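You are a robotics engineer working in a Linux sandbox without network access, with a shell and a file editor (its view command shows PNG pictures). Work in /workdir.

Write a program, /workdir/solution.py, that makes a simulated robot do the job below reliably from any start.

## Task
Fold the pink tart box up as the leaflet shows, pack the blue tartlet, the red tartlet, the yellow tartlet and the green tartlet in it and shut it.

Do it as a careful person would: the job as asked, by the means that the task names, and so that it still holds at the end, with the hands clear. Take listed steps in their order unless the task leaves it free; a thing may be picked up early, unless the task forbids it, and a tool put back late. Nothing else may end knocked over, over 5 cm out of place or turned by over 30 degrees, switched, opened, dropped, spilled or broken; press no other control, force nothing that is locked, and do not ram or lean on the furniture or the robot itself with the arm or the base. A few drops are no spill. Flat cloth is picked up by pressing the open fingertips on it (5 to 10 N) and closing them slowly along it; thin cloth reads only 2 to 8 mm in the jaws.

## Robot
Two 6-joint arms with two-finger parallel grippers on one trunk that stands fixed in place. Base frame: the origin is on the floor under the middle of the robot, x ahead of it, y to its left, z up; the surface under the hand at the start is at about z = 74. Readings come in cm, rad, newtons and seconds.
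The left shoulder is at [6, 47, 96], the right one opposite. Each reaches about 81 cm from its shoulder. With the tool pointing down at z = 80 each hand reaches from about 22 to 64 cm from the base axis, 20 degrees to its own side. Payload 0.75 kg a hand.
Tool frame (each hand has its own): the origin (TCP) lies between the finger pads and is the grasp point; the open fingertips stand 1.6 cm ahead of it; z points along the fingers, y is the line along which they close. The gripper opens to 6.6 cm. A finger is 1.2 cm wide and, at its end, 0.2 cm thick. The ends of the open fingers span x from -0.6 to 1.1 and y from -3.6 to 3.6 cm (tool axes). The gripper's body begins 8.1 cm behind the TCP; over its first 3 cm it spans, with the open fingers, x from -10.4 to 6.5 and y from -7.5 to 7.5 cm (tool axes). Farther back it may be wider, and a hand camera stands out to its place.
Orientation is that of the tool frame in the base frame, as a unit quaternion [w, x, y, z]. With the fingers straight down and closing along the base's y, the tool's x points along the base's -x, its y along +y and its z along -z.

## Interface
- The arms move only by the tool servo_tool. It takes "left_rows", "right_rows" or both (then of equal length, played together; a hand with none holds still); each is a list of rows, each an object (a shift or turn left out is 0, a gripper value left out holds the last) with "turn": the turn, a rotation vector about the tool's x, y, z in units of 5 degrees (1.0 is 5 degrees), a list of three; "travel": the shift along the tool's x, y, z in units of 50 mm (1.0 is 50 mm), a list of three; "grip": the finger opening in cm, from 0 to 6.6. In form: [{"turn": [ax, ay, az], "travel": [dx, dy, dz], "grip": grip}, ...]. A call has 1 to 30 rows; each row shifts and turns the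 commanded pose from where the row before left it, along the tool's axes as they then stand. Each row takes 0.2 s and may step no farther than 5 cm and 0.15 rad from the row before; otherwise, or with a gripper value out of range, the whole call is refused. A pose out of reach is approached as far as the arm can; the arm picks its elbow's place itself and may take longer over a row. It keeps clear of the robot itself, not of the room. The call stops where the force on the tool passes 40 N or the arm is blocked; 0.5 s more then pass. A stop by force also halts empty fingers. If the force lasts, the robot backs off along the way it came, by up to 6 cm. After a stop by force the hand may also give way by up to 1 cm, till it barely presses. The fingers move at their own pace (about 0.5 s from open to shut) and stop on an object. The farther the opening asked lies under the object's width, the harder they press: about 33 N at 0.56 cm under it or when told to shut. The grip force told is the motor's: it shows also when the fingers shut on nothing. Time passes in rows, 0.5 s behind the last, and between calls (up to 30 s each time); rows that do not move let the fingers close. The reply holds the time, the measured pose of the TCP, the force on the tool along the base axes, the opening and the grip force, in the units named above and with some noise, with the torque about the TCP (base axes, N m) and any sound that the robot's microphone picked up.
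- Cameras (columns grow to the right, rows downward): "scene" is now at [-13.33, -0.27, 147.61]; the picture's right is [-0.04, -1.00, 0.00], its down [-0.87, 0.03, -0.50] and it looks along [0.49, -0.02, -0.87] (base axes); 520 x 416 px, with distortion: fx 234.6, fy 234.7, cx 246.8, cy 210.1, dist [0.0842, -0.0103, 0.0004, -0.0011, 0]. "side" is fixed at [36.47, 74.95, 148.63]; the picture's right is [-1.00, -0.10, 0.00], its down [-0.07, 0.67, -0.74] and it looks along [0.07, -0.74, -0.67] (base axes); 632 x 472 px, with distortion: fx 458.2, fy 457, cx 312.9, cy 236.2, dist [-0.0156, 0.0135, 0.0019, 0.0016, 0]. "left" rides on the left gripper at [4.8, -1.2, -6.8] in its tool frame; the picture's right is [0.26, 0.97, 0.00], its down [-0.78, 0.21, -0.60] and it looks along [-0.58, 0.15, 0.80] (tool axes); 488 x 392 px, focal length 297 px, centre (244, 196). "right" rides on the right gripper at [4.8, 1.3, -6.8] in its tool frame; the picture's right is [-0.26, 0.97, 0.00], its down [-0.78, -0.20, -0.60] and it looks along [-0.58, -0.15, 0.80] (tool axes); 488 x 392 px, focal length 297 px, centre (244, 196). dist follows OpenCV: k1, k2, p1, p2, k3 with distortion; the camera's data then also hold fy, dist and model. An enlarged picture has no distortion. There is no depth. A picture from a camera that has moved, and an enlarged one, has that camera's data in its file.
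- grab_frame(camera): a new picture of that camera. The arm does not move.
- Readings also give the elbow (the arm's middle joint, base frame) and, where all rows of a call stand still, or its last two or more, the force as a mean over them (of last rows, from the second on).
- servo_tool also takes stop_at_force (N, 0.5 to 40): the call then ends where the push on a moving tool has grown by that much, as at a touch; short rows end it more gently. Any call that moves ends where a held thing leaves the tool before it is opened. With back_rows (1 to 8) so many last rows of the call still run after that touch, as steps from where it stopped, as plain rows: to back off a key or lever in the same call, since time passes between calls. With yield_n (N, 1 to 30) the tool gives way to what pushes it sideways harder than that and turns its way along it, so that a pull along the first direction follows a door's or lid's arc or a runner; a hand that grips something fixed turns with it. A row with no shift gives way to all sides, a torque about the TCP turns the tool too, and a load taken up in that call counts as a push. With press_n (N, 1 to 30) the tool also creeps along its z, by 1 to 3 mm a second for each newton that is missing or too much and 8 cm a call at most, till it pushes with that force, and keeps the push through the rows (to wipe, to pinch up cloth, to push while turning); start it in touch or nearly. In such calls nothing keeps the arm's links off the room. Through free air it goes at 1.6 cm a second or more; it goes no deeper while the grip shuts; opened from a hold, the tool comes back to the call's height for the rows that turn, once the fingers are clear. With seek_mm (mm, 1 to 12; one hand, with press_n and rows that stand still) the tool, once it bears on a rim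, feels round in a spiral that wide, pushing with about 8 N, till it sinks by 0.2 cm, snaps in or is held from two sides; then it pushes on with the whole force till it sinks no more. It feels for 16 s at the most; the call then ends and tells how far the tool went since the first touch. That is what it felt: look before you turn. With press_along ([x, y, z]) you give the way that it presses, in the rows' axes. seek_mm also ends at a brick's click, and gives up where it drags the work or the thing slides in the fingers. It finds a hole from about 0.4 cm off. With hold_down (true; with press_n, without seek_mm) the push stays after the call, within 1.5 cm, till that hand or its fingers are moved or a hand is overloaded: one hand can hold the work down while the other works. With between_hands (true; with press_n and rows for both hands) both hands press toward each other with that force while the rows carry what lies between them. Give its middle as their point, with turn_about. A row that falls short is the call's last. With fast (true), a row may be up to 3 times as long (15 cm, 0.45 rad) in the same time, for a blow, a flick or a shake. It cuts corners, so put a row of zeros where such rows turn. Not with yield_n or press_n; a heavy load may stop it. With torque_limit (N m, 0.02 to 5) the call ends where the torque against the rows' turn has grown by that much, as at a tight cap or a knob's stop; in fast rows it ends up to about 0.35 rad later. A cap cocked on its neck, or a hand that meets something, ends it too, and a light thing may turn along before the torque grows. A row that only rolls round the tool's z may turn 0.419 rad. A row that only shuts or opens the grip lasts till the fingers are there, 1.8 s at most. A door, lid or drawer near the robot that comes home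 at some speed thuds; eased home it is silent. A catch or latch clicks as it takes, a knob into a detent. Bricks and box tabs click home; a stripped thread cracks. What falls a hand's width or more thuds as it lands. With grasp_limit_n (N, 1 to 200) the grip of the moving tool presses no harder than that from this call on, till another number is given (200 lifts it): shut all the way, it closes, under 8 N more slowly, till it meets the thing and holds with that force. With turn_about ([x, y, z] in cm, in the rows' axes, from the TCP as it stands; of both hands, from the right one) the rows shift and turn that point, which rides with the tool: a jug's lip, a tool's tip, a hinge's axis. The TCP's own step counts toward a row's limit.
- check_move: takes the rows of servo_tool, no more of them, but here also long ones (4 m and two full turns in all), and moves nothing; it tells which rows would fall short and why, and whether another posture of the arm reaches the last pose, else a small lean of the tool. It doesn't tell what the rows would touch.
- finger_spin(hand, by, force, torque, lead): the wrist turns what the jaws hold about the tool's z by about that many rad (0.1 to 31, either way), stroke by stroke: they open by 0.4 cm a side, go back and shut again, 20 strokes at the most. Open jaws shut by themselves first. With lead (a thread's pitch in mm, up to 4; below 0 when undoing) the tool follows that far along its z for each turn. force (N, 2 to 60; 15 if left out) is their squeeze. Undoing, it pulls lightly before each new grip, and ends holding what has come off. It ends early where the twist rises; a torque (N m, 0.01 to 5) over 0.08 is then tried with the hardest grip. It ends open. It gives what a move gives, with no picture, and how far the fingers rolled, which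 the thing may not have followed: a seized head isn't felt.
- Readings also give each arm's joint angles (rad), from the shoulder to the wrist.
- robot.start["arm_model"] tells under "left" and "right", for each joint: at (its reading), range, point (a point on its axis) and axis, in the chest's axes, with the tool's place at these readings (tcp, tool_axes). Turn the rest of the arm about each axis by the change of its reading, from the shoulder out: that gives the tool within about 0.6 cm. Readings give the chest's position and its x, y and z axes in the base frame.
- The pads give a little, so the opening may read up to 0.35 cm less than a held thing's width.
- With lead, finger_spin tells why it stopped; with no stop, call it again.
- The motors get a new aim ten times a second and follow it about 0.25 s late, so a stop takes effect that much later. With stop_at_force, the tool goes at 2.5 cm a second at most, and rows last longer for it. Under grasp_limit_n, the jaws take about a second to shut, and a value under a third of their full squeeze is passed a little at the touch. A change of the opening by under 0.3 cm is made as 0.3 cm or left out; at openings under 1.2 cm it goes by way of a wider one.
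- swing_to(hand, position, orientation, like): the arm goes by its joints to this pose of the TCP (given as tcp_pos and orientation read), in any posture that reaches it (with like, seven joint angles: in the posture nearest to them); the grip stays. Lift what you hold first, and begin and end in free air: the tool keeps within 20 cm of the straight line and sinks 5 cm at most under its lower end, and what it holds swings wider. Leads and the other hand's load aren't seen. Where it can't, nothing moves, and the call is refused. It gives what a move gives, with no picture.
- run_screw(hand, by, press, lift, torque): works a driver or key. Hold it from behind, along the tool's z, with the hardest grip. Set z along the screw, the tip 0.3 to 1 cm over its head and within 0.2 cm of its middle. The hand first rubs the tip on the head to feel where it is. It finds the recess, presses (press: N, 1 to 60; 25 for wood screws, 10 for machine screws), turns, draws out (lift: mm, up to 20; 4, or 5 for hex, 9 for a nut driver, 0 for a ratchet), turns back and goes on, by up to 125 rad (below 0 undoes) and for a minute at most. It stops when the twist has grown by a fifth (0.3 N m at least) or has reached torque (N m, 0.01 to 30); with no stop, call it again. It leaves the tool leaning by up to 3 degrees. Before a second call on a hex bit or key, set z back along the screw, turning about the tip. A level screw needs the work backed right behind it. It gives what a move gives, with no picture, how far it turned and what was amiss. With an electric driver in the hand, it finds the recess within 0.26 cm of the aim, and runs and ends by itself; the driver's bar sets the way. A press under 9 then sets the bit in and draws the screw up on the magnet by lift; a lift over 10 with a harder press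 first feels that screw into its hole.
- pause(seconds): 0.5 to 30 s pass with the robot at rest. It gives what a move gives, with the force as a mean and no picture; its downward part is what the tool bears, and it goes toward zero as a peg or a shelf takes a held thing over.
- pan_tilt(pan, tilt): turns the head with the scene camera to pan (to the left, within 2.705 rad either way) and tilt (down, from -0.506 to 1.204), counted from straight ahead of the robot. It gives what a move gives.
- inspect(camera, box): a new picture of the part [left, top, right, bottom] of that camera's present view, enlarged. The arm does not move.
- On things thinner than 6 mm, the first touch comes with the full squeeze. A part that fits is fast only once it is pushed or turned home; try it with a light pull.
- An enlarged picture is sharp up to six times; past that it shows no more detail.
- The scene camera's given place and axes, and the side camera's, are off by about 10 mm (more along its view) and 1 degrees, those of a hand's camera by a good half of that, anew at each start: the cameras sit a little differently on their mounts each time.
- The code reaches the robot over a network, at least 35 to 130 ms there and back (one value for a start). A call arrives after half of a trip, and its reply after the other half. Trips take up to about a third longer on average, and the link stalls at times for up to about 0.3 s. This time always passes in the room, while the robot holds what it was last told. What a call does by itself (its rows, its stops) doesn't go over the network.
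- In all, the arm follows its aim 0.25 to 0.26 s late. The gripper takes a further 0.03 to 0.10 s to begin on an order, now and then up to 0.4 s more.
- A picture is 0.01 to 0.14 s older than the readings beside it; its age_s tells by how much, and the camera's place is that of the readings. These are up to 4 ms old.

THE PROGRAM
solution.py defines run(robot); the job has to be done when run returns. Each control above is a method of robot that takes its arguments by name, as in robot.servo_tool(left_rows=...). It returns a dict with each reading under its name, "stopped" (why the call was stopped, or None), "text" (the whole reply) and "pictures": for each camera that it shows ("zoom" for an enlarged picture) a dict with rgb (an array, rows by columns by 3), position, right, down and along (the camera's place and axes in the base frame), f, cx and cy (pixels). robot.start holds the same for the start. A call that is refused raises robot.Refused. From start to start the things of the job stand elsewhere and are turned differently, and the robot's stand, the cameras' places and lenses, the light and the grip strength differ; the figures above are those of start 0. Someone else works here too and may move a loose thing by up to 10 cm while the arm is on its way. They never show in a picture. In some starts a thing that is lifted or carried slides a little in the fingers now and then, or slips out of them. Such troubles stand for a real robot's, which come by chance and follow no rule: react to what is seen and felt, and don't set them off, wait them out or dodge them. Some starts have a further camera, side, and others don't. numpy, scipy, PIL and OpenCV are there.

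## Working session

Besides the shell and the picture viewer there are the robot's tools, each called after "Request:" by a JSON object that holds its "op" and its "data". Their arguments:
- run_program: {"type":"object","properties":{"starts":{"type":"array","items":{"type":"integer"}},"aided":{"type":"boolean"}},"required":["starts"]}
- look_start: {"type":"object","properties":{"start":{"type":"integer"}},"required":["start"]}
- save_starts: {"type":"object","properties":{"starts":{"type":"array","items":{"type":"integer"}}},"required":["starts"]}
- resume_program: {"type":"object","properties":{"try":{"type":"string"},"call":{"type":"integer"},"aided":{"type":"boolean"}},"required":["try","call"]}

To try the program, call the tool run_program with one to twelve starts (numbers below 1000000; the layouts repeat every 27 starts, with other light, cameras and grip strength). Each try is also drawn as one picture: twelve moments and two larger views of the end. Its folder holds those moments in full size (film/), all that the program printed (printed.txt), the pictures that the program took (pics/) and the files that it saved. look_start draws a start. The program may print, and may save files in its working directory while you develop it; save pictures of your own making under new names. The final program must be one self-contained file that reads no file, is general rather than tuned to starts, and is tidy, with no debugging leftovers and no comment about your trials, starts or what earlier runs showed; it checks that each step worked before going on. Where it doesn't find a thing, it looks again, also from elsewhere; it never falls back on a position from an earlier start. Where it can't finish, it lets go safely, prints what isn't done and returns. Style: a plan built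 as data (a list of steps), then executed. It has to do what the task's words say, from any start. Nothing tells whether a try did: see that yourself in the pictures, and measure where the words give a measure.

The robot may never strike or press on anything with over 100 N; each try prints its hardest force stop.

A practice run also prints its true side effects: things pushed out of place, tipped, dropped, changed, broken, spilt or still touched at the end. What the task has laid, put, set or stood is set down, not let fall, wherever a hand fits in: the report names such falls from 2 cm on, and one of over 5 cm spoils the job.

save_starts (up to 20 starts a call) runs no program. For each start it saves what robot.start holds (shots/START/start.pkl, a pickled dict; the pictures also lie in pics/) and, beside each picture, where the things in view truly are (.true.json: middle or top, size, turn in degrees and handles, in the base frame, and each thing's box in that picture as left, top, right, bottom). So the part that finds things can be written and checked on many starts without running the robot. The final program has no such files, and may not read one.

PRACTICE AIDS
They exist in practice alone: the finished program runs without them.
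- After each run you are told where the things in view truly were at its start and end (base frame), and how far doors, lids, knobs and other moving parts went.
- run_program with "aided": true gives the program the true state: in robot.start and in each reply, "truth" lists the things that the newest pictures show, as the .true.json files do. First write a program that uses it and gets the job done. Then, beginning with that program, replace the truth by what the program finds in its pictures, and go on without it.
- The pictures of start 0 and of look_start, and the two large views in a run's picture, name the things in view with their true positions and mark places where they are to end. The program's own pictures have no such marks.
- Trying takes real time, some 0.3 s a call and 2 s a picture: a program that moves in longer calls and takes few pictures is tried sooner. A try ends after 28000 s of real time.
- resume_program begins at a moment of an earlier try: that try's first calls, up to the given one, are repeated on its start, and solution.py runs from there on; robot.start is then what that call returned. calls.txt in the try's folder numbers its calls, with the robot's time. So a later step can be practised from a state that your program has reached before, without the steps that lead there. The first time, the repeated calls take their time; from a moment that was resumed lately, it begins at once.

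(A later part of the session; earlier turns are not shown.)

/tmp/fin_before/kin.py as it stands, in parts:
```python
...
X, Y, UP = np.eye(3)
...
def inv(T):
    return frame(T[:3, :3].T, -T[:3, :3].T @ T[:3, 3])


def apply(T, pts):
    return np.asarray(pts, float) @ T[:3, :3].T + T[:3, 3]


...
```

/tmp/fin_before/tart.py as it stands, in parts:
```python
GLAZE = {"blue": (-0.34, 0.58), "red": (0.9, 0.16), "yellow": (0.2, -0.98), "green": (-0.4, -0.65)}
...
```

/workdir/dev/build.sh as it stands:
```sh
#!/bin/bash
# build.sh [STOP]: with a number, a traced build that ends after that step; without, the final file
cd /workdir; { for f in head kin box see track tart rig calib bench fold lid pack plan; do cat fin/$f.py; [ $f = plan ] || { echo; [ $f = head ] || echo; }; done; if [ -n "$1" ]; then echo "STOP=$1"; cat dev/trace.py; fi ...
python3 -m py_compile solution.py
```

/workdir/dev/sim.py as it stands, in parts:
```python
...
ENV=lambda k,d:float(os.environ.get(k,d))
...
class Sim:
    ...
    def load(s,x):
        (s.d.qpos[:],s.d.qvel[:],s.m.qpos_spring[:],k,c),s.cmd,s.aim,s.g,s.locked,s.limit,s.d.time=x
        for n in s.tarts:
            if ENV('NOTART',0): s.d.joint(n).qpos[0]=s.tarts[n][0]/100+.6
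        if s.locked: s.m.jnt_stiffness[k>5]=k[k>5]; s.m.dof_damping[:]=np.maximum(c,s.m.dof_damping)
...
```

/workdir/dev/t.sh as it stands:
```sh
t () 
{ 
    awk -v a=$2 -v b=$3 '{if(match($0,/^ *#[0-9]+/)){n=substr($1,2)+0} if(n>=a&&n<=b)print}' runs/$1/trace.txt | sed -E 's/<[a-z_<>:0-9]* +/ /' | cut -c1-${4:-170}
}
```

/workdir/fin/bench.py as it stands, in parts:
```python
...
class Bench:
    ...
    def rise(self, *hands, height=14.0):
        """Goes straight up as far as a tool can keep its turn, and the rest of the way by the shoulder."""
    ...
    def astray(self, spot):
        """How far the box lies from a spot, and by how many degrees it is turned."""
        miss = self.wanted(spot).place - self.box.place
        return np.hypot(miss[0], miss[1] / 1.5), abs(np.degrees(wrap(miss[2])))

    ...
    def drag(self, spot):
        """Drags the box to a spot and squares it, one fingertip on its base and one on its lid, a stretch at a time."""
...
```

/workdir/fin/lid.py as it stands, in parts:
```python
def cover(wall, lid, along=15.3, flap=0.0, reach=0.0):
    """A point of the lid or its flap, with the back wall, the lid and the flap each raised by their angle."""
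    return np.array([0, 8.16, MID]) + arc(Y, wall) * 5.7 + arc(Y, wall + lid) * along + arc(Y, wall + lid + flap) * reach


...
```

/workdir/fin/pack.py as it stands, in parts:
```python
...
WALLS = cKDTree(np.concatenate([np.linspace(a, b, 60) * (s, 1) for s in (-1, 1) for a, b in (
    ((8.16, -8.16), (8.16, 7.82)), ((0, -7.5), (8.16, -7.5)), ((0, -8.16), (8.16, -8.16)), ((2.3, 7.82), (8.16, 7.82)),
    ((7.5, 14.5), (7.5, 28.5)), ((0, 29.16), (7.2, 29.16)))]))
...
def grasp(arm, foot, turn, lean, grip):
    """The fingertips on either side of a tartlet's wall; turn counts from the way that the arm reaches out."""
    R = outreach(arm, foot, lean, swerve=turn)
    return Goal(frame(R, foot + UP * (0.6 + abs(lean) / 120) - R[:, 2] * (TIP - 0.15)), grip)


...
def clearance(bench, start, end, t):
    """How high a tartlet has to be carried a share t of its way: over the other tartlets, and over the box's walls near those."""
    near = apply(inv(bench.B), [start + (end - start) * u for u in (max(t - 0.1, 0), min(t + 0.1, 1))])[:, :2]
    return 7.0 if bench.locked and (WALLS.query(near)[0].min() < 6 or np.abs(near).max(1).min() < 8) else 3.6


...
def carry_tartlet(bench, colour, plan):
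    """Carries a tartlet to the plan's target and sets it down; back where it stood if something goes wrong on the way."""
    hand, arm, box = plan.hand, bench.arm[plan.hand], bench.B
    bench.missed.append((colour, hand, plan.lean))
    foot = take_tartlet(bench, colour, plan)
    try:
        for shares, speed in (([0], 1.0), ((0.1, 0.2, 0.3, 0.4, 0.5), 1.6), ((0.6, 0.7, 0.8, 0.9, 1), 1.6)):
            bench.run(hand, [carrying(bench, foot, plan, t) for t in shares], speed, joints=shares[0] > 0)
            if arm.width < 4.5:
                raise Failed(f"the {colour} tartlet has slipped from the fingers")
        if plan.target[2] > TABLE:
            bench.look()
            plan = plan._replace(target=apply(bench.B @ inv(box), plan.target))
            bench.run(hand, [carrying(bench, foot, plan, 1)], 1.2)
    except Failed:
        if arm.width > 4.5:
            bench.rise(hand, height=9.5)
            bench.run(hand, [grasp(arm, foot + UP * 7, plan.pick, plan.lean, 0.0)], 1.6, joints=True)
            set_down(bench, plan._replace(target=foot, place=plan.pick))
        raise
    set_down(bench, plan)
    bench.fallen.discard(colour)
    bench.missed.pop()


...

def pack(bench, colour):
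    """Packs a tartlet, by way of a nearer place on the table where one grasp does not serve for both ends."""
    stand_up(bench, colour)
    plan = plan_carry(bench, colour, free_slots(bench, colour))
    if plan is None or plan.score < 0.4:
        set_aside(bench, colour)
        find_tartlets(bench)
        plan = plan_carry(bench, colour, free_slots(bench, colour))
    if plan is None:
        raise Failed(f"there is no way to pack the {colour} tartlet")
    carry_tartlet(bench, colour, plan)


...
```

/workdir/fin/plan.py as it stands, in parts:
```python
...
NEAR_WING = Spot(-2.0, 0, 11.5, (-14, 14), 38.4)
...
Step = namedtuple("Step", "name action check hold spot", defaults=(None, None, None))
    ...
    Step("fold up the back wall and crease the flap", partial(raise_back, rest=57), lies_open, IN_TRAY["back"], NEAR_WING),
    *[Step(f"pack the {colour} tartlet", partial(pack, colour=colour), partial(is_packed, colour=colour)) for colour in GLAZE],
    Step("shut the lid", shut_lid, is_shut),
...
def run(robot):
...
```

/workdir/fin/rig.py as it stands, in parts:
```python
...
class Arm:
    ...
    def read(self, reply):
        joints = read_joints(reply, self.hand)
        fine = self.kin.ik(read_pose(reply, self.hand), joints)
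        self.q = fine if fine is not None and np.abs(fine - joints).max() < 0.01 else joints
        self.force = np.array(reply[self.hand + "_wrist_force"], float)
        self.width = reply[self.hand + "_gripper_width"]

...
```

```bash
cd /workdir && grep -h "crease the flap\|pack the\|k the .* tartlet" runs/070_start*/printed.txt | cut -c1-170 | head -70; cat dev/trace.py | cut -c1-220
```

```text
import pickle,os,sys,glob,time,traceback
np.set_printoptions(precision=2,suppress=True,linewidth=250)
LOCAL='LOCAL' in os.environ
def log(*a):
    for n in('log.txt','trace.txt'):
        with open(n,'a') as f: print(*a,file=f)
def trace(*a):
    with open('trace.txt','a') as f: print(*a,file=f)
def short(n): return {'lid':'lid','flap':'flap','front wall':'frw'}.get(n) or ''.join(w[0] for w in n.split())
KNOWN=('stops so far','time_s','left_','right_','chest','head pan','left joints allow','right joints allow')
class Spy:
    def __init__(s,robot): s._r=robot; s.start=robot.start; s.Refused=robot.Refused; s.n=0; s.th={}; s.t=0; s.fresh={}
    def __getattr__(s,name):
        def f(**kw):
            s.n+=1
            try: r=getattr(s._r,name)(**kw)
            except s.Refused as e: log('   #%d REFUSED'%s.n,str(e)[:200]); raise
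            odd=[l for l in r.get('text','').split('\n') if l and not l.startswith(KNOWN)]
            if odd and name not in('inspect','grab_frame'): log('   #%d'%s.n,name,str(odd)[:260])
            s.fresh={t['name'].replace('pink tart box ','').replace('pink tart ',''):t for t in r.get('truth',[])}; s.th.update(s.fresh); s.t=r.get('time_s',s.t)
            return r
        return f
def true_angles(b,th):
    far,near=('right','left') if b.box is None or b.sense>0 else('left','right')
    return {k.replace(far,'far').replace(near,'near').replace('lid wing','wing').replace('lid flap','flap'):t['now'] for k,t in th.items() if 'now' in t}
def true_place(th): t=th['box']; return np.r_[t['centre'][:2],np.radians(t['yaw'])]
def changes(b):
    s=b.rig.robot; now={short(k):round(v) for k,v in true_angles(b,s.fresh).items()}; x=s.fresh.get('box')
    if x: now['box']='%.1f,%.1f,%.0f'%(*x['centre'][:2],x['yaw'])+(' t%d'%x['tilt'] if x['tilt'] else '')
    for k,t in s.fresh.items():
        if k.endswith('tartlet') and 'centre' in t: now[k[:3]]='%.1f,%.1f,%.1f'%tuple(t['centre'])+(' t%d'%t['tilt'] if t.get('tilt',0)>3 else '')
    old=s.__dict__.setdefault('old',{}); out=' '.join('%s=%s'%kv for kv in now.items() if kv[1]!=old.get(kv[0],0)); old.update(now); return out
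def callers(): return '<'.join('%s:%d'%(f.name,f.lineno) for f in traceback.extract_stack()[::-1] if f.name not in('run','play','w_play','w_wait','callers','note','w_look','wait','w_init'))[:34]
BENCH=[]
def note(hands):
    b=BENCH[0]; s=''
    for h in hands if b.box else ():
        a=b.arm[h]; I=inv(b.B); p=apply(I@a.pose(),[0,0,TIP]); e=p-apply(I@a.goal(),[0,0,TIP])
        s+=' %s %.1f,%.1f,%.1f e%.1f,%.1f,%.1f g%.2f P%.0f F%.0f'%(h[0].upper(),*p,*e,a.width,np.linalg.norm(a.push),np.linalg.norm(a.force))
    trace('#%d'%b.rig.robot.n,callers(),s,'|',changes(b),'| '+b.rig.robot._r.contacts() if LOCAL else '')
_play,_wait,_look,_choose,_adjust,_plan,_sight,_find=Rig.play,Rig.wait,Bench.look,Bench.choose,Calibration.adjust,plan_carry,sight_tartlet,find_tartlets
def w_play(rig,paths,*a,**o):
    try: _play(rig,paths,*a,**o)
    finally: note(paths)
def w_wait(rig,s): _wait(rig,s); note(())
def w_look(b,*unsure):
    s=b.rig.robot
    if LOCAL: s.pause(seconds=.1); b.box=Box(*true_place(s.th),{k:v*(abs(v)>2) for k,v in true_angles(b,s.th).items()}); return
    t=time.process_time(); p=_look(b,*unsure); v=fit_box(p,b.box,{},.02,(3,))[1].sum(1); tr=true_angles(b,s.fresh); d=''
    if 'box' in s.fresh: e=b.box.place-true_place(s.fresh); d='err %.2f,%.2f,%.1f'%(*e[:2],np.degrees(wrap(e[2])))
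    wrong=' '.join('%s=%.0f(%.0f)'%(short(k),b.box.angle[k],a) for k,a in tr.items() if abs(a-b.box.angle[k])>4)
    trace('#%d look %.1f,%.1f,%.1f v%d/%d %s %s %s %.1fs'%(s.n,*b.box.place[:2],np.degrees(b.box.place[2]),*v,d,' '.join('%s=%.0f'%(short(k),b.box.angle[k]) for g in unsure for k in g),wrong and 'WRONG '+wrong,time.proce
    return p
def w_choose(b,hand,path,options,*a):
    try: how=_choose(b,hand,path,options,*a)
    except Failed: log('   no room',[b.leeway(hand,path(o)).round(1) for o in options[:3]]); raise
    l=b.leeway(hand,path(how)); (log if l.min()<.2 else trace)("   choose",how.at[:3,3] if isinstance(how,Goal) else how,l.round(1)); return how
def w_adjust(c):
    box=_adjust(c); e=c.errors(c.x)[:-len(c.x)]*2; trace('   adjust',len(c.views),'rms %.2f'%np.sqrt((e**2).mean()),np.degrees(c.rig.arm['left'].offset),np.degrees(c.rig.arm['right'].offset),c.x[24:30]); return box
def w_plan(b,colour,targets):
    t=time.process_time(); p=_plan(b,colour,targets); log('   plan',colour,b.tartlets[colour][:2],p and '%.2f %s %d %d %d %s'%(*p[:5],p.target[:2]),'%.0fs'%(time.process_time()-t)); return p
def true_tartlet(b,c): return np.r_[b.rig.robot.th[c+' tartlet']['centre'][:2],TABLE]
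def w_sight(b,hand,colour,near,within):
    if LOCAL: return np.r_[true_tartlet(b,colour)[:2],near[2]]
    f=_sight(b,hand,colour,near,within); trace('   sight',f,'moved',(f-near)[:2]); return f
def w_find(b):
    if LOCAL: b.park(*SIDE); b.look(); b.tartlets={c:true_tartlet(b,c) for c in GLAZE}; return
    p=_find(b); trace('   tartlets',{c[0]:(v[:2]-(true_tartlet(b,c)[:2] if c+' tartlet' in b.rig.robot.th else 0)) for c,v in b.tartlets.items()}); return p
Rig.play,Rig.wait,Bench.look,Bench.choose,Calibration.adjust,plan_carry,sight_tartlet,find_tartlets=w_play,w_wait,w_look,w_choose,w_adjust,w_plan,w_sight,w_find
_post,_turn=fit_posture,turning
def w_post(p,c,foot):
    t=time.process_time(); f=_post(p,c,foot); log('   posture',c,'%.2f'%f[0],*f[1:],'%.0fs'%(time.process_time()-t),str(BENCH[0].rig.robot.th.get(c+' tartlet'))[:200]); return f
fit_posture=w_post
_init=Failed.__init__
def w_init(e,*a): _init(e,*a); log('   FAILED',*a,'@',callers())
Failed.__init__=w_init
if LOCAL:
    def bare_spots(p): return [np.array([x,y,TABLE]) for x in range(35,60,2) for y in range(-47,48,2)]
    def local_start(b):
        p=dict(b.rig.scene); p['frame']=camera_frame(p); tints(p); b.leaflet=find_leaflet(p); b.park(*SIDE); b.look()
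    PLAN[0]=Step('start',local_start); PLAN[1]=PLAN[4]=Step('skip',lambda b:None)
def inject(name):
    f=globals()[name]
    def once(*a,**k): globals()[name]=f; raise Failed('injected')
    globals()[name]=once
if 'INJECT' in os.environ: inject(os.environ['INJECT'])
class Pk(pickle.Pickler):
    def persistent_id(s,o):
        if isinstance(o,Spy): return 'robot'
        if isinstance(o,type) and o.__name__ in globals() and globals()[o.__name__] is o and o.__module__ not in('builtins','functools','itertools') and not o.__module__.startswith(('numpy','scipy')): return o.__name__
def unpickle(spy,path): return type('U',(pickle.Unpickler,),dict(persistent_load=lambda s,i:spy if i=='robot' else globals()[i]))(open(path,'rb')).load()
def key(r): return np.r_[r['time_s']/100,r['left_joint angles'],r['right_joint angles'],r['left_wrist_force'],r['right_wrist_force']]
FIRST,LAST=int(os.environ.get('FROM',0)),int(os.environ.get('TO',STOP))
def run(robot):
    spy=Spy(robot); first=0
    if LOCAL and FIRST: first,spy.n,spy.start,b,x=unpickle(spy,'s%02d.pkl'%FIRST); robot.load(x)
    elif robot.start['time_s']>.5:
        k=key(robot.start); d,path=min((np.abs(np.load(p)-k)[:15].max(),p) for p in glob.glob(open('/workdir/dev/resume').read().strip() or '/workdir/runs/*/s[0-9]*.npy'))
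        first,spy.n,spy.start,b,_=unpickle(spy,path.replace('.npy','.pkl')); log('resumed',path,d)
        if d>.01:
            BENCH[:]=[b]; b.holding=None; exec(open('/workdir/dev/hook').read(),globals(),dict(b=b))
            for h,a in b.arm.items(): b.rig.regain(h); a.restart(); a.grip=a.width
            b.park(*SIDE); PLAN[first].check(b)
    else: b=Bench(spy)
    b.__dict__.update({k:v for k,v in Bench(spy).__dict__.items() if k not in b.__dict__}); BENCH[:]=[b]
    for i,step in list(enumerate(PLAN))[first:LAST+1]:
        r=spy.pause(seconds=.5); np.save('s%02d.npy'%i,key(r)); Pk(open('s%02d.pkl'%i,'wb')).dump((i,spy.n,spy.start,b,robot.dump() if LOCAL else None)); n=spy.n; tries=[]
        def action(b,step=step):
            if tries: log('   again',' '.join('%s=%.0f'%(short(k),v) for k,v in b.box.angle.items() if v) if b.box else '')
            tries.append(1); step.action(b)
        try: trouble=carry_out(b,step._replace(action=action))
        except Exception: log(traceback.format_exc()[-700:]); return
        names=[k for k in HINGES if k in step.name or 'lock' in step.name and 'wall' in k or 'shut' in step.name and k in('lid','flap','far wing','near wing')]; tr=true_angles(b,spy.th)
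        log('%d #%d t%.0f %s'%(i,n,spy.t,step.name[-18:]),'x%d'%len(tries) if len(tries)>1 else '',*['%s=%.0f(%.0f)'%(short(k),b.box.angle[k],tr.get(k,-99)) for k in names],'%.1f,%.1f,%.0f'%(*b.box.place[:2],np.degrees(b
        if LOCAL: robot.shot(step.name,half=30,at=(0,5,3))
        if trouble: b.let_go(); return
```

```bash
cd /workdir && cat dev/load.py | head -20; for d in runs/070_start*; do grep -h "^15 " $d/log.txt | cut -c1-90; done; . dev/t.sh; n=$(grep "^16 " runs/070_start405/log.txt | sed -E 's/.*#([0-9]+).*/\1/'); t 070_start405 $((n-6)) $((n+24)) 190
```

```text
"""exec(open('dev/load.py').read()); b=load('058_start7',19): the fin/ code with a snapshot's bench."""
import pickle
exec(''.join(open(f'/workdir/fin/{f}.py').read()+'\n' for f in 'head kin box see track tart rig calib bench fold lid pack plan'.split()))
np.set_printoptions(precision=2,suppress=True,linewidth=200)
def load(run,i):
    U=type('U',(pickle.Unpickler,),dict(persistent_load=lambda s,k:None if k=='robot' else globals()[k]))
    return U(open(f'/workdir/runs/{run}/s{i:02d}.pkl','rb')).load()[3]
15 #411 t899 nd crease the flap  bw=0(1) flap=51(49) 39.9,-2.1,358 
15 #415 t948 nd crease the flap  bw=-1(1) flap=52(51) 39.8,-1.9,358 
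15 #390 t895 nd crease the flap  bw=-1(1) flap=53(51) 39.8,-1.7,358 
15 #414 t960 nd crease the flap  bw=-0(1) flap=54(53) 39.0,-2.6,3 
15 #393 t897 nd crease the flap  bw=-1(1) flap=54(52) 39.8,-1.8,-2 
15 #380 t959 nd crease the flap x2 bw=-0(1) flap=54(53) 39.8,2.6,177 
15 #568 t1320 nd crease the flap  bw=-0(1) flap=52(51) 39.5,-2.0,0 
15 #397 t896 nd crease the flap  bw=-0(1) flap=56(54) 39.3,3.0,179 
15 #345 t834 nd crease the flap  bw=-1(1) flap=47(45) 39.2,-2.4,-1 
15 #412 t962 nd crease the flap  bw=-1(1) flap=54(53) 39.4,-2.0,3 
15 #450 t1050 nd crease the flap  bw=-0(1) flap=52(51) 38.5,-2.7,363 
15 #474 t1174 nd crease the flap  bw=0(1) flap=53(52) 39.5,-1.6,1 
#445 raise_back:1412 L -0.0,29.9,2.3 e-0.0,-0.4,0.1 g0.19 P0 F7 | flap=58 lid=2 
#446 raise_back:1413 L -0.1,33.1,6.8 e-0.1,-0.1,-0.3 g5.02 P0 F7 | flap=49 fbe=91 
#447 rise:954 L -0.1,33.1,12.3 e-0.1,-0.0,-0.3 g5.02 P0 F4 |  
#448 travel:969 L -8.7,43.4,22.8 e0.1,-0.2,0.3 g5.02 P0 F6 | bw=1 
#449 look 39.8,-2.0,358.4 v213/0 err -0.86,-0.35,-0.6 bw=1 lid=4 WRONG wt=83(87) 5.3s
#450 look 39.9,-2.1,358.4 v213/1 err -0.84,-0.36,-0.6 flap=51 WRONG wt=82(87) 1.1s
15 #411 t899 nd crease the flap  bw=0(1) flap=51(49) 39.9,-2.1,358 
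#452 rise:954 R -0.1,-0.1,12.4 e0.0,0.0,-0.0 g0.00 P0 F4 | bw=2 box=40.3,-2.1,-1 
#453 travel:969 R -6.3,-39.6,23.3 e0.2,0.3,0.9 g0.00 P0 F7 | lid=6 
#455 look 39.5,-2.4,358.2 v235/1 err -0.79,-0.33,-0.8  WRONG wt=82(87) 0.3s
   tartlets {'b': array([-0.55, -0.9 ]), 'r': array([-0.35, -0.65]), 'y': array([-1.85,  0.8 ]), 'g': array([-1.65, -0.3 ])}
   plan blue [50.75 40.5 ] 1.21 left 10 0 30 [36.35 -4.34] 1s
   choose [46.17 40.25 80.61] [ 2.   3.4 14.8 19.9 45.8  4.7 33.3 26.1]
#456 travel:969 L 5.4,43.0,10.3 e-0.2,0.1,-0.1 g6.43 P0 F6 |  
#457 hover:996 L 5.5,42.9,5.1 e-0.1,0.1,0.1 g6.43 P0 F3 |  
   sight [51.15 40.71 74.  ] moved [0.4  0.21]
#459 take_tartlet:1714 L 10.1,43.5,3.7 e-0.3,-0.0,-0.2 g6.43 P0 F7 |  
#460 settle:734 L 10.2,43.5,3.7 e-0.1,0.0,-0.2 g6.43 P0 F7 |  
   sight [51.14 40.71 74.  ] moved [-0.01  0.  ]
#462 close_on:1697 L 10.2,43.5,0.5 e-0.2,0.1,0.0 g6.43 P0 F3 |  
#463 close_on:1699 L 10.2,43.6,0.5 e-0.1,0.1,-0.0 g5.22 P0 F6 | blu=51.3,41.5,75.4 
#464 carry_tartlet:1739 L 10.2,43.6,3.5 e-0.1,0.2,-0.6 g5.22 P0 F5 | blu=51.3,41.6,78.4 
#465 carry_tartlet:1739 L 3.7,20.9,7.5 e0.0,0.1,-0.2 g5.22 P0 F8 | blu=44.4,18.8,82.4 
#466 carry_tartlet:1739 L -3.0,-1.9,7.3 e0.1,0.1,-0.5 g5.22 P0 F14 | blu=37.4,-3.8,82.3 
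#467 look 39.5,-2.4,358.1 v153/1 err -0.79,-0.32,-0.9  WRONG wt=82(87) 0.3s
#468 carry_tartlet:1745 L -3.0,-1.9,7.3 e0.1,0.1,-0.5 g5.22 P0 F4 | blu=37.3,-3.8,82.3 
#469 set_down:1724 L -3.0,-1.8,3.7 e0.0,0.2,-0.2 g5.22 P0 F2 | blu=37.3,-3.7,78.7 
#470 settle:734 L -3.1,-1.8,3.6 e-0.0,0.2,-0.3 g5.22 P0 F5 | blu=37.2,-3.7,78.6 
#471 settle:734 L -3.0,-2.2,3.8 e0.0,-0.1,-0.1 g5.22 P0 F3 | blu=37.3,-4.1,78.8 
#472 set_down:1726 L -3.0,-2.1,0.9 e0.0,-0.1,0.0 g5.20 P0 F5 | blu=37.3,-4.0,75.9 
#473 set_down:1727 L -3.0,-2.1,0.9 e0.1,-0.1,-0.1 g5.79 P0 F13 | box=40.2,-2.2,-1 blu=37.2,-4.0,75.7 
#474 set_down:1728 L -3.1,-1.8,7.7 e-0.0,0.2,-1.2 g5.79 P0 F4 | box=40.1,-2.2,-1 blu=37.2,-3.9,75.7 
#475 rise:954 L -3.1,-1.8,11.3 e-0.0,0.2,-1.1 g5.79 P0 F5 |  
```

```bash
cd /workdir && python3 - <<'E'
def sub(f,a,b):
    s=open(f).read(); assert s.count(a)==1,(f,a,s.count(a)); open(f,'w').write(s.replace(a,b))
sub('fin/pack.py','''    """How high a tartlet has to be carried a share t of its way: over the other tartlets, and over the box's walls near those."""
    near = apply(inv(bench.B), [start + (end - start) * u for u in (max(t - 0.1, 0), min(t + 0.1, 1))])[:, :2]
    return 7.0 if bench.locked and (WALLS.query(near)[0].min() < 6 or np.abs(near).max(1).min() < 8) else 3.6
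''','''    """How high a tartlet has to be carried a share t of its way: over the other tartlets, over the box's walls,
    or over the wings and the flap that stand on the open lid."""
    x, y, _ = apply(inv(bench.B), [start + (end - start) * u for u in (max(t - 0.1, 0), min(t + 0.1, 1))]).T
    if not bench.locked or not np.any((np.abs(x) < 14.2) & (y > -14.2) & (y < 37.5)):
        return 3.6
    return 7.0 if y.max() < 9 else max(cover(bench.box.angle["back wall"], bench.box.angle["lid"])[2], 1.5) + 7.2
''')
sub('fin/pack.py','''            bench.rise(hand, height=9.5)
            bench.run(hand, [grasp(arm, foot + UP * 7, plan.pick''','''            bench.rise(hand, height=12.0)
            bench.run(hand, [grasp(arm, foot + UP * 10, plan.pick''')
sub('fin/pack.py','''def pack(bench, colour):
    """Packs a tartlet, by way of a nearer place on the table where one grasp does not serve for both ends."""
''','''def pack(bench, colour, spot):
    """Packs a tartlet, by way of a nearer place on the table where one grasp does not serve for both ends.
    A box that has come to lie far from its spot is dragged back first."""
    if np.any(np.greater(bench.astray(spot), (6, 20))):
        bench.drag(spot)
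''')
sub('fin/plan.py','''    *[Step(f"pack the {colour} tartlet", partial(pack, colour=colour), partial(is_packed, colour=colour)) for colour in GLAZE],''',
'''    *[Step(f"pack the {colour} tartlet", partial(pack, colour=colour, spot=NEAR_WING), partial(is_packed, colour=colour))
      for colour in GLAZE],''')
sub('dev/sim.py',"""        for n in s.tarts:
            if ENV('NOTART',0)""","""        if 'SHIFT' in os.environ:
            e=np.array(eval(os.environ['SHIFT']))/100; b=s.d.joint('box').qpos[:2].copy(); s.d.joint('box').qpos[:2]+=e
            for n in s.tarts:
                if abs(s.d.joint(n).qpos[:2]-b).max()<.07: s.d.joint(n).qpos[:2]+=e
        for n in s.tarts:
            if ENV('NOTART',0)""")
E
dev/build.sh 99; cp -r /tmp/sim25_0 /tmp/sim25_keep
for k in 1 2 3; do rm -rf /tmp/sim25_$k; cp -r /tmp/sim25_keep /tmp/sim25_$k; done
export K=0.011 LOAD=.1 NOEW=1 BOX="(39.8,-4,0.026)"
(FROM=16 TO=20 python3 dev/sim.py 25 1 > /tmp/o1 2>&1 &  FROM=16 TO=19 SHIFT="(-6,-9)" python3 dev/sim.py 25 2 > /tmp/o2 2>&1 & FROM=18 TO=19 SHIFT="(8,3)" python3 dev/sim.py 25 3 > /tmp/o3 2>&1 & wait); tail -n 20 /tmp/o1 /tmp/o2 /tmp/o3 | cut -c1-170; grep carry_tartlet /tmp/sim25_1/trace.txt | cut -c1-150 | head -8
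```

```text
==> /tmp/o1 <==
   plan blue [41. 41.] 1.14 left 20 40 0 [43.09 -4.55] 1s
16 #337 t708 k the blue tartlet  39.9,-2.7,3 
   plan red [51. 37.] 1.03 left 10 0 40 [36.9  -4.84] 1s
17 #358 t739 ck the red tartlet  39.9,-2.7,3 
   plan yellow [ 31.8 -40.3] 1.18 right 10 60 70 [36.6   1.45] 1s
18 #377 t768 the yellow tartlet  39.8,-2.7,3 
   plan green [ 42.1 -41.3] 1.10 right 10 0 -10 [42.69  1.74] 1s
19 #396 t798  the green tartlet  39.9,-2.8,3 
   again ns=91 nfe=88 nbe=89 fs=93 ffe=90 fbe=91 frw=90 wt=90 iw=90 bw=51 lid=39 flap=63 nw=96 fw=94
20 #415 t1013 shut the lid x2 lid=90(90) flap=89(89) fw=94(94) nw=96(96) 41.1,-5.7,-3 
== sim 25 time 1013 calls 154 pics 0 real 128

==> /tmp/o2 <==
   plan blue [41. 41.] 1.01 left -30 0 130 [ 31.35 -11.54] 1s
16 #337 t708 k the blue tartlet  34.6,-9.8,-5 
   #365 servo_tool ['STOP force']
   FAILED a move was cut short: force @ drag:1073<pack:1838<action:2112<ca
   again ns=91 nfe=88 nbe=89 fs=93 ffe=90 fbe=91 frw=90 wt=90 iw=90 flap=57 nw=96 fw=94
   plan red [51. 37.] 1.13 left 20 20 10 [42.19 -4.42] 1s
17 #358 t829 ck the red tartlet x2 39.1,-2.4,-0 
   plan yellow [ 31.8 -40.3] 1.18 right 10 60 70 [36.02  1.92] 1s
18 #415 t858 the yellow tartlet  39.1,-2.4,-0 
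   plan green [ 42.1 -41.3] 1.14 right 10 0 -10 [42.22  1.88] 1s
19 #434 t888  the green tartlet  39.1,-2.4,-0 
== sim 25 time 888 calls 116 pics 0 real 75

==> /tmp/o3 <==
   plan yellow [ 31.8 -40.3] 0.73 right -30 0 -160 [50.8   4.74] 1s
18 #377 t771 the yellow tartlet  47.9,0.3,3 
   plan green [ 42.1 -41.3] 1.03 right 20 40 80 [37.25  2.21] 1s
19 #396 t865  the green tartlet  40.7,-1.9,3 
== sim 25 time 865 calls 65 pics 0 real 64
#343 take_tartlet:1717<carry_tartlet:17  L 3.2,43.5,3.9 e0.0,-0.1,0.0 g6.60 P0 F0 |  | 
#346 carry_tartlet:1742<pack:1847<actio  L 3.2,43.6,4.3 e0.0,-0.1,0.1 g5.40 P0 F0 | blu=41.1,41.0,79.1 | Lfp-blue:5 Lfm-blue:5
#347 carry_tartlet:1742<pack:1847<actio  L 3.2,20.8,9.4 e-0.0,-0.0,-0.0 g5.40 P0 F0 | blu=42.1,18.2,84.3 | Lfp-blue:5 Lfm-blue:5
#348 carry_tartlet:1742<pack:1847<actio  L 3.1,-2.1,7.9 e-0.1,-0.0,-0.0 g5.40 P0 F0 | blu=43.0,-4.6,82.7 | Lfp-blue:5 Lfm-blue:5
#350 carry_tartlet:1748<pack:1847<actio  L 3.1,-2.1,7.9 e-0.1,-0.0,-0.0 g5.40 P0 F0 |  | Lfp-blue:5 Lfm-blue:5
#351 set_down:1727<carry_tartlet:1755<p  L 3.1,-2.1,3.9 e-0.1,-0.0,-0.1 g5.40 P0 F0 | blu=43.0,-4.6,78.8 | Lfp-blue:5 Lfm-blue:5
#352 set_down:1729<carry_tartlet:1755<p  L 3.1,-2.0,0.9 e-0.1,-0.0,-0.1 g5.40 P0 F0 | blu=43.0,-4.6,75.8 | Lfp-blue:5 Lfm-blue:5
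#353 set_down:1730<carry_tartlet:1755<p  L 3.1,-2.1,0.9 e-0.1,-0.0,-0.1 g5.85 P0 F0 | blu=43.0,-4.6,75.7 | Lfp-blue:5 Lfm-blue:5
```

```bash
cd /workdir && grep -n "^#35[5-9]\|^#36[0-6]" /tmp/sim25_2/trace.txt | cut -c1-230; grep "drag" /tmp/sim25_3/trace.txt | cut -c1-220; grep -n "^#4[4-9][0-9]" /tmp/sim25_1/trace.txt | sed -E 's/<[a-z_<>:0-9]* +/ /' | cut -c1-200 | head -50
```

```text
18:#355 rise:954<park:977<set_down:1732<ca  L -3.2,-2.1,12.8 e-0.1,-0.1,0.2 g5.85 P0 F0 |  | 
19:#356 travel:969<park:979<set_down:1732<  L -6.4,51.1,22.5 e0.0,-0.1,0.1 g5.85 P0 F0 |  | 
22:#360 travel:969<hover:995<drag:1060<pac  R 0.1,1.0,10.5 e0.1,0.0,0.0 g-0.00 P0 F0 |  | 
23:#361 hover:996<drag:1060<pack:1838<acti  R 0.0,1.0,1.4 e0.0,-0.0,0.0 g-0.00 P0 F0 |  | 
25:#362 travel:969<hover:995<drag:1060<pac  L -0.0,21.9,10.5 e-0.0,-0.1,0.0 g0.00 P0 F0 |  | 
26:#363 hover:996<drag:1060<pack:1838<acti  L -0.0,22.0,1.4 e-0.0,-0.0,0.0 g0.00 P0 F0 |  | 
29:#365 drag:1073<pack:1838<action:2112<ca  L 0.5,24.4,0.4 e0.0,0.0,0.0 g0.01 P0 F6 R 1.3,3.3,0.4 e0.0,0.0,0.0 g0.00 P0 F0 | lid=0 box=35.4,-8.5,-4 blu=32.0,-10.3,75.7 | blue-box:13 Rfp-blue:11 Lfp-lid:12 Lfm-lid:16 Rfp-box:16 Rfm
30:#366 open_by:984<let_go:991<carry_out:1  L 0.6,24.5,0.4 e0.1,0.1,0.0 g1.50 P0 F2 R 1.3,3.3,0.4 e0.0,-0.0,0.0 g1.50 P0 F0 |  | Lfm-lid:3
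#398 travel:969<hover:995<drag:1060<pac  R -0.1,1.1,10.5 e-0.1,0.1,0.0 g0.00 P0 F0 |  | 
#399 hover:996<drag:1060<pack:1838<acti  R 0.0,1.2,1.7 e0.0,0.2,0.3 g0.00 P0 F1 |  | box-red:4 Rfp-red:3
#400 settle:734<hover:998<drag:1060<pac  R 0.0,1.2,1.7 e0.0,0.2,0.3 g0.00 P0 F2 |  | Rfp-red:2 box-red:2
#401 settle:734<hover:998<drag:1060<pac  R 0.0,1.2,1.7 e0.0,0.2,0.3 g0.00 P0 F3 |  | Rfp-red:3 box-red:3
#402 travel:969<hover:995<drag:1060<pac  L 0.0,22.0,10.5 e0.0,-0.0,0.0 g0.00 P0 F0 |  | Rfp-red:4 box-red:3
#403 hover:996<drag:1060<pack:1838<acti  L -0.0,22.0,1.4 e-0.0,-0.0,0.0 g0.00 P0 F0 |  | Rfp-red:3 box-red:3
#406 drag:1073<pack:1838<action:2112<ca  L -7.8,20.2,1.4 e-0.0,0.1,0.0 g-0.00 P0 F0 R -8.0,-1.1,1.5 e0.1,-0.2,0.1 g0.00 P0 F0 | box=42.4,-2.0,4 blu=45.9,-3.8,75.7 red=37.6,-5.5,75.7 yel=45.5,2.8,75.7 | Rfp-red:15 blue-bo
#408 drag:1073<pack:1838<action:2112<ca  L -1.9,22.2,1.4 e-0.0,0.1,0.0 g-0.00 P0 F0 R -2.5,0.9,1.4 e0.1,-0.3,-0.0 g-0.00 P0 F0 | box=41.3,-2.0,4 blu=44.7,-3.7,75.7 red=36.4,-5.5,75.7 yel=44.3,2.8,75.7 | box-red:1 Rfp-box
#410 drag:1073<pack:1838<action:2112<ca  L -0.6,22.2,1.4 e-0.0,0.1,0.0 g-0.00 P0 F0 R -1.4,0.8,1.4 e0.1,-0.3,-0.0 g-0.00 P0 F0 | box=40.7,-2.0,4 blu=44.2,-3.8,75.7 red=35.9,-5.5,75.7 yel=43.8,2.8,75.7 | box-red:1 box-yel
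#412 drag:1073<pack:1838<action:2112<ca  L -0.2,22.1,1.4 e-0.0,0.0,0.0 g0.00 P0 F0 R -0.8,0.8,1.4 e0.1,-0.3,-0.0 g-0.00 P0 F0 | blu=44.2,-3.7,75.7 red=35.8,-5.5,75.7 yel=43.7,2.8,75.7 | Rfp-box:15 Lfp-lid:6 Lfm-lid:7 Rfm
#414 drag:1073<pack:1838<action:2112<ca  L -0.2,22.1,1.4 e-0.0,0.0,0.0 g0.00 P0 F0 R -0.8,0.8,1.4 e0.1,-0.3,-0.0 g-0.00 P0 F0 | box=40.7,-1.9,4 blu=44.1,-3.7,75.7 red=35.8,-5.4,75.7 | box-red:1 Rfp-box:15 Lfp-lid:6 Lfm-l
#416 drag:1073<pack:1838<action:2112<ca  L -0.1,22.0,1.4 e0.0,0.1,0.1 g0.00 P0 F0 R -0.8,0.7,1.4 e0.1,-0.3,-0.0 g-0.00 P0 F0 | box=40.7,-1.9,3 yel=43.7,2.9,75.7 | box-yellow:1 Lfp-lid:5 Lfm-lid:7 Rfp-box:12 Rfm-box:4
#418 drag:1073<pack:1838<action:2112<ca  L -0.2,22.0,1.4 e0.0,0.0,0.1 g0.00 P0 F0 R -0.8,0.7,1.4 e0.1,-0.3,-0.0 g-0.00 P0 F0 | box=40.6,-1.9,3 red=35.7,-5.4,75.7 | blue-box:1 box-red:1 Rfp-box:12 Rfm-box:4 Lfp-lid:6 Lfm-
#420 rise:954<park:977<drag:1078<pack:1  L -0.0,22.0,12.5 e0.1,0.0,0.1 g0.00 P0 F0 R -0.6,0.8,12.6 e0.2,-0.2,0.1 g-0.00 P0 F0 |  | 
#421 travel:969<park:979<drag:1078<pack  L -5.7,44.0,22.5 e-0.0,-0.1,0.1 g-0.00 P0 F0 |  | 
#422 travel:969<park:979<drag:1078<pack  R -10.8,-39.3,22.5 e-0.1,-0.0,0.0 g0.00 P0 F0 |  | 
95:#440 stand_lid:1485 L -0.4,7.5,8.1 e-0.4,-0.5,0.4 g6.61 P2 F2 | bw=86 lid=37 | Lfm-lid:3 Rfp-wt:8 Rfm-wt:4
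96:#441 stand_lid:1486 L -0.4,5.9,7.2 e-0.4,-0.3,0.3 g6.20 P2 F5 | fs=92 bw=92 lid=50 | Lfm-lid:7 Rfp-wt:8 Rfm-wt:5 rlw-rs:12 bw-ls:1 bw-rs:1 Lfp-bw:3
97:#442 stand_lid:1487 | gre=42.8,1.7,75.7 | Lfp-bw:3 Lfm-lid:2 Rfp-wt:8 Rfm-wt:4 bw-ls:1 bw-rs:1
98:#444 lay_lid:1503 L -0.4,5.9,7.2 e-0.4,-0.3,0.3 g6.18 P2 F5 |  | Lfp-bw:2 Lfm-lid:2 Rfp-wt:8 Rfm-wt:4 bw-ls:1 bw-rs:1
99:#445 lay_lid:1505 R 0.0,-8.4,13.7 e0.0,-0.0,0.0 g5.00 P0 F0 | wt=90 flap=62 | Lfp-bw:2 Lfm-lid:2 Rfp-wt:7 Rfm-wt:3 bw-ls:1 bw-rs:1
100:#446 lay_lid:1506 L -0.3,5.8,7.0 e-0.3,-0.2,0.2 g6.06 P4 F5 R 0.1,-6.3,10.1 e0.1,-0.1,0.1 g5.00 P2 F3 | lid=54 flap=109 box=39.9,-2.9,3 red=36.9,-5.1,75.7 yel=36.7,1.3,75.7 | Lfp-bw:3 Lfm-lid:3 Rf
101:#447 lay_lid:1507 L -0.3,5.5,6.4 e-0.3,-0.3,0.2 g5.88 P5 F6 R 0.1,-6.9,6.4 e0.1,-0.1,0.1 g5.00 P2 F3 | lid=69 flap=110 | Lfp-bw:5 Lfm-lid:6 Rfp-lf:3 Rfm-lf:2 bw-ls:1 bw-rs:1 Rfp-wt:1
102:#448 lay_lid:1508 L -0.2,5.4,6.5 e-0.2,-0.2,0.6 g5.75 P5 F11 R 0.0,-12.3,7.9 e0.0,0.0,0.1 g5.00 P0 F0 | ffe=88 frw=89 lid=70 flap=98 box=39.9,-2.9,2 blu=43.0,-4.9,75.7 gre=42.9,1.7,75.7 | Lfp-bw:3
103:#449 lay_lid:1511 L -0.1,5.5,7.1 e-0.1,-0.2,1.7 g5.81 P9 F23 | box=40.0,-3.0,2 blu=43.1,-5.0,75.7 red=36.9,-5.2,75.7 yel=36.7,1.2,75.7 gre=42.9,1.6,75.7 | Lfm-lid:22 bw-ls:3 bw-rs:3 iw-rfe:1 lf-wt
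104:#450 lay_lid:1512 |  | Lfm-lid:28 bw-ls:3 bw-rs:3 iw-rfe:1 lf-wt:3 iw-lf:9
105:#451 lay_lid:1513 L 0.1,5.4,7.0 e0.1,-0.5,1.6 g6.24 P0 F9 | box=40.1,-3.3,2 blu=43.2,-5.2,75.7 red=37.0,-5.5,75.7 yel=36.8,1.0,75.7 gre=43.0,1.4,75.7 | Lfm-lid:24 bw-ls:3 bw-rs:3 rlw-rs:1 iw-rfe:1
106:#452 rise:954 L 0.2,6.0,22.6 e0.2,0.1,0.2 g6.25 P0 F0 R 0.0,-12.3,23.4 e0.0,0.0,0.1 g5.00 P0 F0 | fs=93 ffe=90 frw=90 bw=51 lid=39 flap=63 box=40.1,-3.5,3 blu=43.2,-5.4,75.7 red=37.0,-5.6,75.7 yel
107:#453 travel:969 R -9.4,-38.5,22.5 e-0.0,0.0,0.1 g5.00 P0 F0 |  | 
108:#454 travel:969 L -5.6,44.8,22.5 e-0.0,-0.1,0.1 g6.25 P0 F0 |  | 
109:#455 lay_lid:1515 |  | 
111:#461 travel:969 R 0.1,-6.3,11.1 e0.1,-0.1,0.0 g5.00 P0 F0 |  | 
112:#462 hover:996 R 0.1,-6.3,9.1 e0.1,-0.1,0.0 g5.00 P0 F0 |  | 
113:#464 steady:1442 R 0.1,-6.3,7.1 e0.1,-0.1,0.0 g5.00 P0 F0 |  | 
114:#465 plant:1001 R 0.1,-6.2,6.2 e0.1,0.0,0.1 g5.00 P13 F13 | frw=91 wt=91 | box-red:1 Rfp-wt:7 Rfm-wt:6
116:#467 travel:969 L 0.0,24.9,19.9 e0.0,-0.0,0.0 g0.00 P0 F0 |  | Rfp-wt:7 Rfm-wt:6
117:#468 hover:996 L 0.0,24.9,7.4 e0.0,-0.0,0.0 g-0.00 P0 F0 |  | Rfp-wt:7 Rfm-wt:6
118:#469 stand_lid:1480 L 0.0,16.9,7.5 e0.0,-0.0,0.0 g-0.00 P0 F0 | frw=90 | Rfp-wt:7 Rfm-wt:6
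119:#470 stand_lid:1482 L 0.9,5.0,11.1 e0.9,0.7,0.5 g-0.01 P2 F9 | wt=90 bw=76 lid=47 box=40.7,-4.9,-1 blu=43.9,-6.7,75.7 red=37.4,-6.6,75.7 yel=37.5,-0.1,75.7 gre=44.2,-0.1,75.7 | Rfp-wt:10 Rfm-wt:11
120:#471 stand_lid:1483 | bw=78 lid=45 fw=95 | Lfm-lid:8 Rfp-wt:9 Rfm-wt:2 rlw-rs:28
121:#472 stand_lid:1484 L 0.9,4.6,11.0 e0.9,0.2,0.5 g0.01 P2 F3 | bw=79 | Lfm-lid:3 Rfp-wt:8 Rfm-wt:2 rlw-rs:10
122:#473 stand_lid:1485 L 0.3,7.4,7.8 e0.3,-0.1,0.4 g6.61 P2 F3 |  | Lfm-lid:5 Rfp-wt:9 Rfm-wt:2 rs-wt:1 rlw-rs:23
123:#474 stand_lid:1486 L 0.7,6.5,7.9 e0.7,0.3,1.0 g6.17 P2 F11 | fbe=90 frw=91 bw=81 lid=44 box=40.9,-5.4,-2 blu=44.1,-7.2,75.7 red=37.4,-7.0,75.7 yel=37.7,-0.5,75.7 gre=44.6,-0.6,75.7 | Lfm-lid:14 R
124:#475 stand_lid:1487 | nbe=92 fs=92 frw=90 bw=80 lid=51 nw=99 fw=94 blu=44.1,-7.3,75.7 | Lfm-lid:10 Rfp-wt:9 rlw-rs:25 lbe-llw:7 rbe-rlw:4
125:#477 lay_lid:1503 L -0.4,6.0,6.8 e-0.4,-0.2,-0.2 g6.16 P2 F1 | nbe=89 fbe=91 bw=91 lid=54 nw=96 box=41.0,-5.6,-3 blu=44.1,-7.4,75.7 red=37.5,-7.1,75.7 yel=37.8,-0.7,75.7 gre=44.7,-0.9,75.7 | Lfm-l
126:#478 lay_lid:1505 R 0.1,-8.4,13.4 e0.1,-0.1,0.0 g5.00 P0 F0 | lid=52 blu=44.2,-7.5,75.7 red=37.5,-7.2,75.7 yel=37.8,-0.8,75.7 | Lfm-lid:6 Rfp-wt:8 blue-box:1 box-yellow:1 Rfm-lf:2 bw-ls:1 bw-rs:1
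127:#479 lay_lid:1506 L -0.3,5.9,6.6 e-0.3,-0.1,-0.1 g6.05 P4 F4 R 0.3,-6.4,10.0 e0.3,-0.3,-0.0 g5.00 P2 F4 | bw=88 lid=61 flap=106 box=41.1,-5.7,-3 gre=44.7,-1.0,75.7 | Lfm-lid:3 Rfm-lf:3 Lfp-bw:5 Rf
128:#480 lay_lid:1507 L -0.3,5.5,6.1 e-0.3,-0.2,-0.1 g5.85 P5 F4 R 0.3,-7.1,6.3 e0.3,-0.2,0.1 g4.99 P2 F5 | bw=90 lid=74 flap=109 | Lfp-bw:2 Lfm-lid:4 Rfp-lf:3 Rfm-lf:4 Rfm-wt:1
129:#481 lay_lid:1508 L -0.3,5.4,5.9 e-0.3,-0.3,0.0 g5.76 P5 F5 R 0.0,-12.3,7.8 e0.0,0.0,0.1 g5.00 P0 F0 | frw=89 lid=79 flap=96 | Lfm-lid:8 Rfm-lf:4 blue-box:1 box-red:1 Rfm-wt:3 iw-rfe:1 iw-lf:2
130:#482 lay_lid:1511 L -0.3,5.6,5.2 e-0.3,-0.2,-0.2 g5.86 P9 F8 | nbe=92 ffe=88 frw=90 bw=89 lid=94 flap=84 gre=44.7,-0.9,75.7 | Lfm-lid:8 box-yellow:1 box-green:1 iw-rfe:1 iw-lf:2 lbe-lid:11 box-lf:
131:#483 lay_lid:1512 | nbe=88 | Lfm-lid:8 box-lf:2 lbe-lid:8 iw-lf:1
132:#484 lay_lid:1513 L -0.1,5.8,5.6 e-0.1,-0.1,0.2 g6.25 P0 F0 | nbe=89 ffe=89 fbe=90 bw=88 lid=90 flap=88 | Lfm-lid:8 box-lf:2 lbe-lid:3 iw-rfe:1 iw-lf:1
133:#485 rise:954 L -0.1,5.8,22.4 e-0.1,-0.1,0.0 g6.25 P0 F0 R 0.0,-12.3,23.4 e0.0,0.0,0.1 g5.00 P0 F0 |  | iw-lf:1
134:#486 travel:969 R -7.1,-36.7,22.5 e-0.0,0.0,0.0 g5.00 P0 F0 |  | iw-lf:1
135:#487 travel:969 L -10.7,46.6,22.5 e0.0,-0.1,0.1 g6.25 P0 F0 |  | iw-lf:1
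136:#488 lay_lid:1515 | flap=89 | iw-lf:1
```

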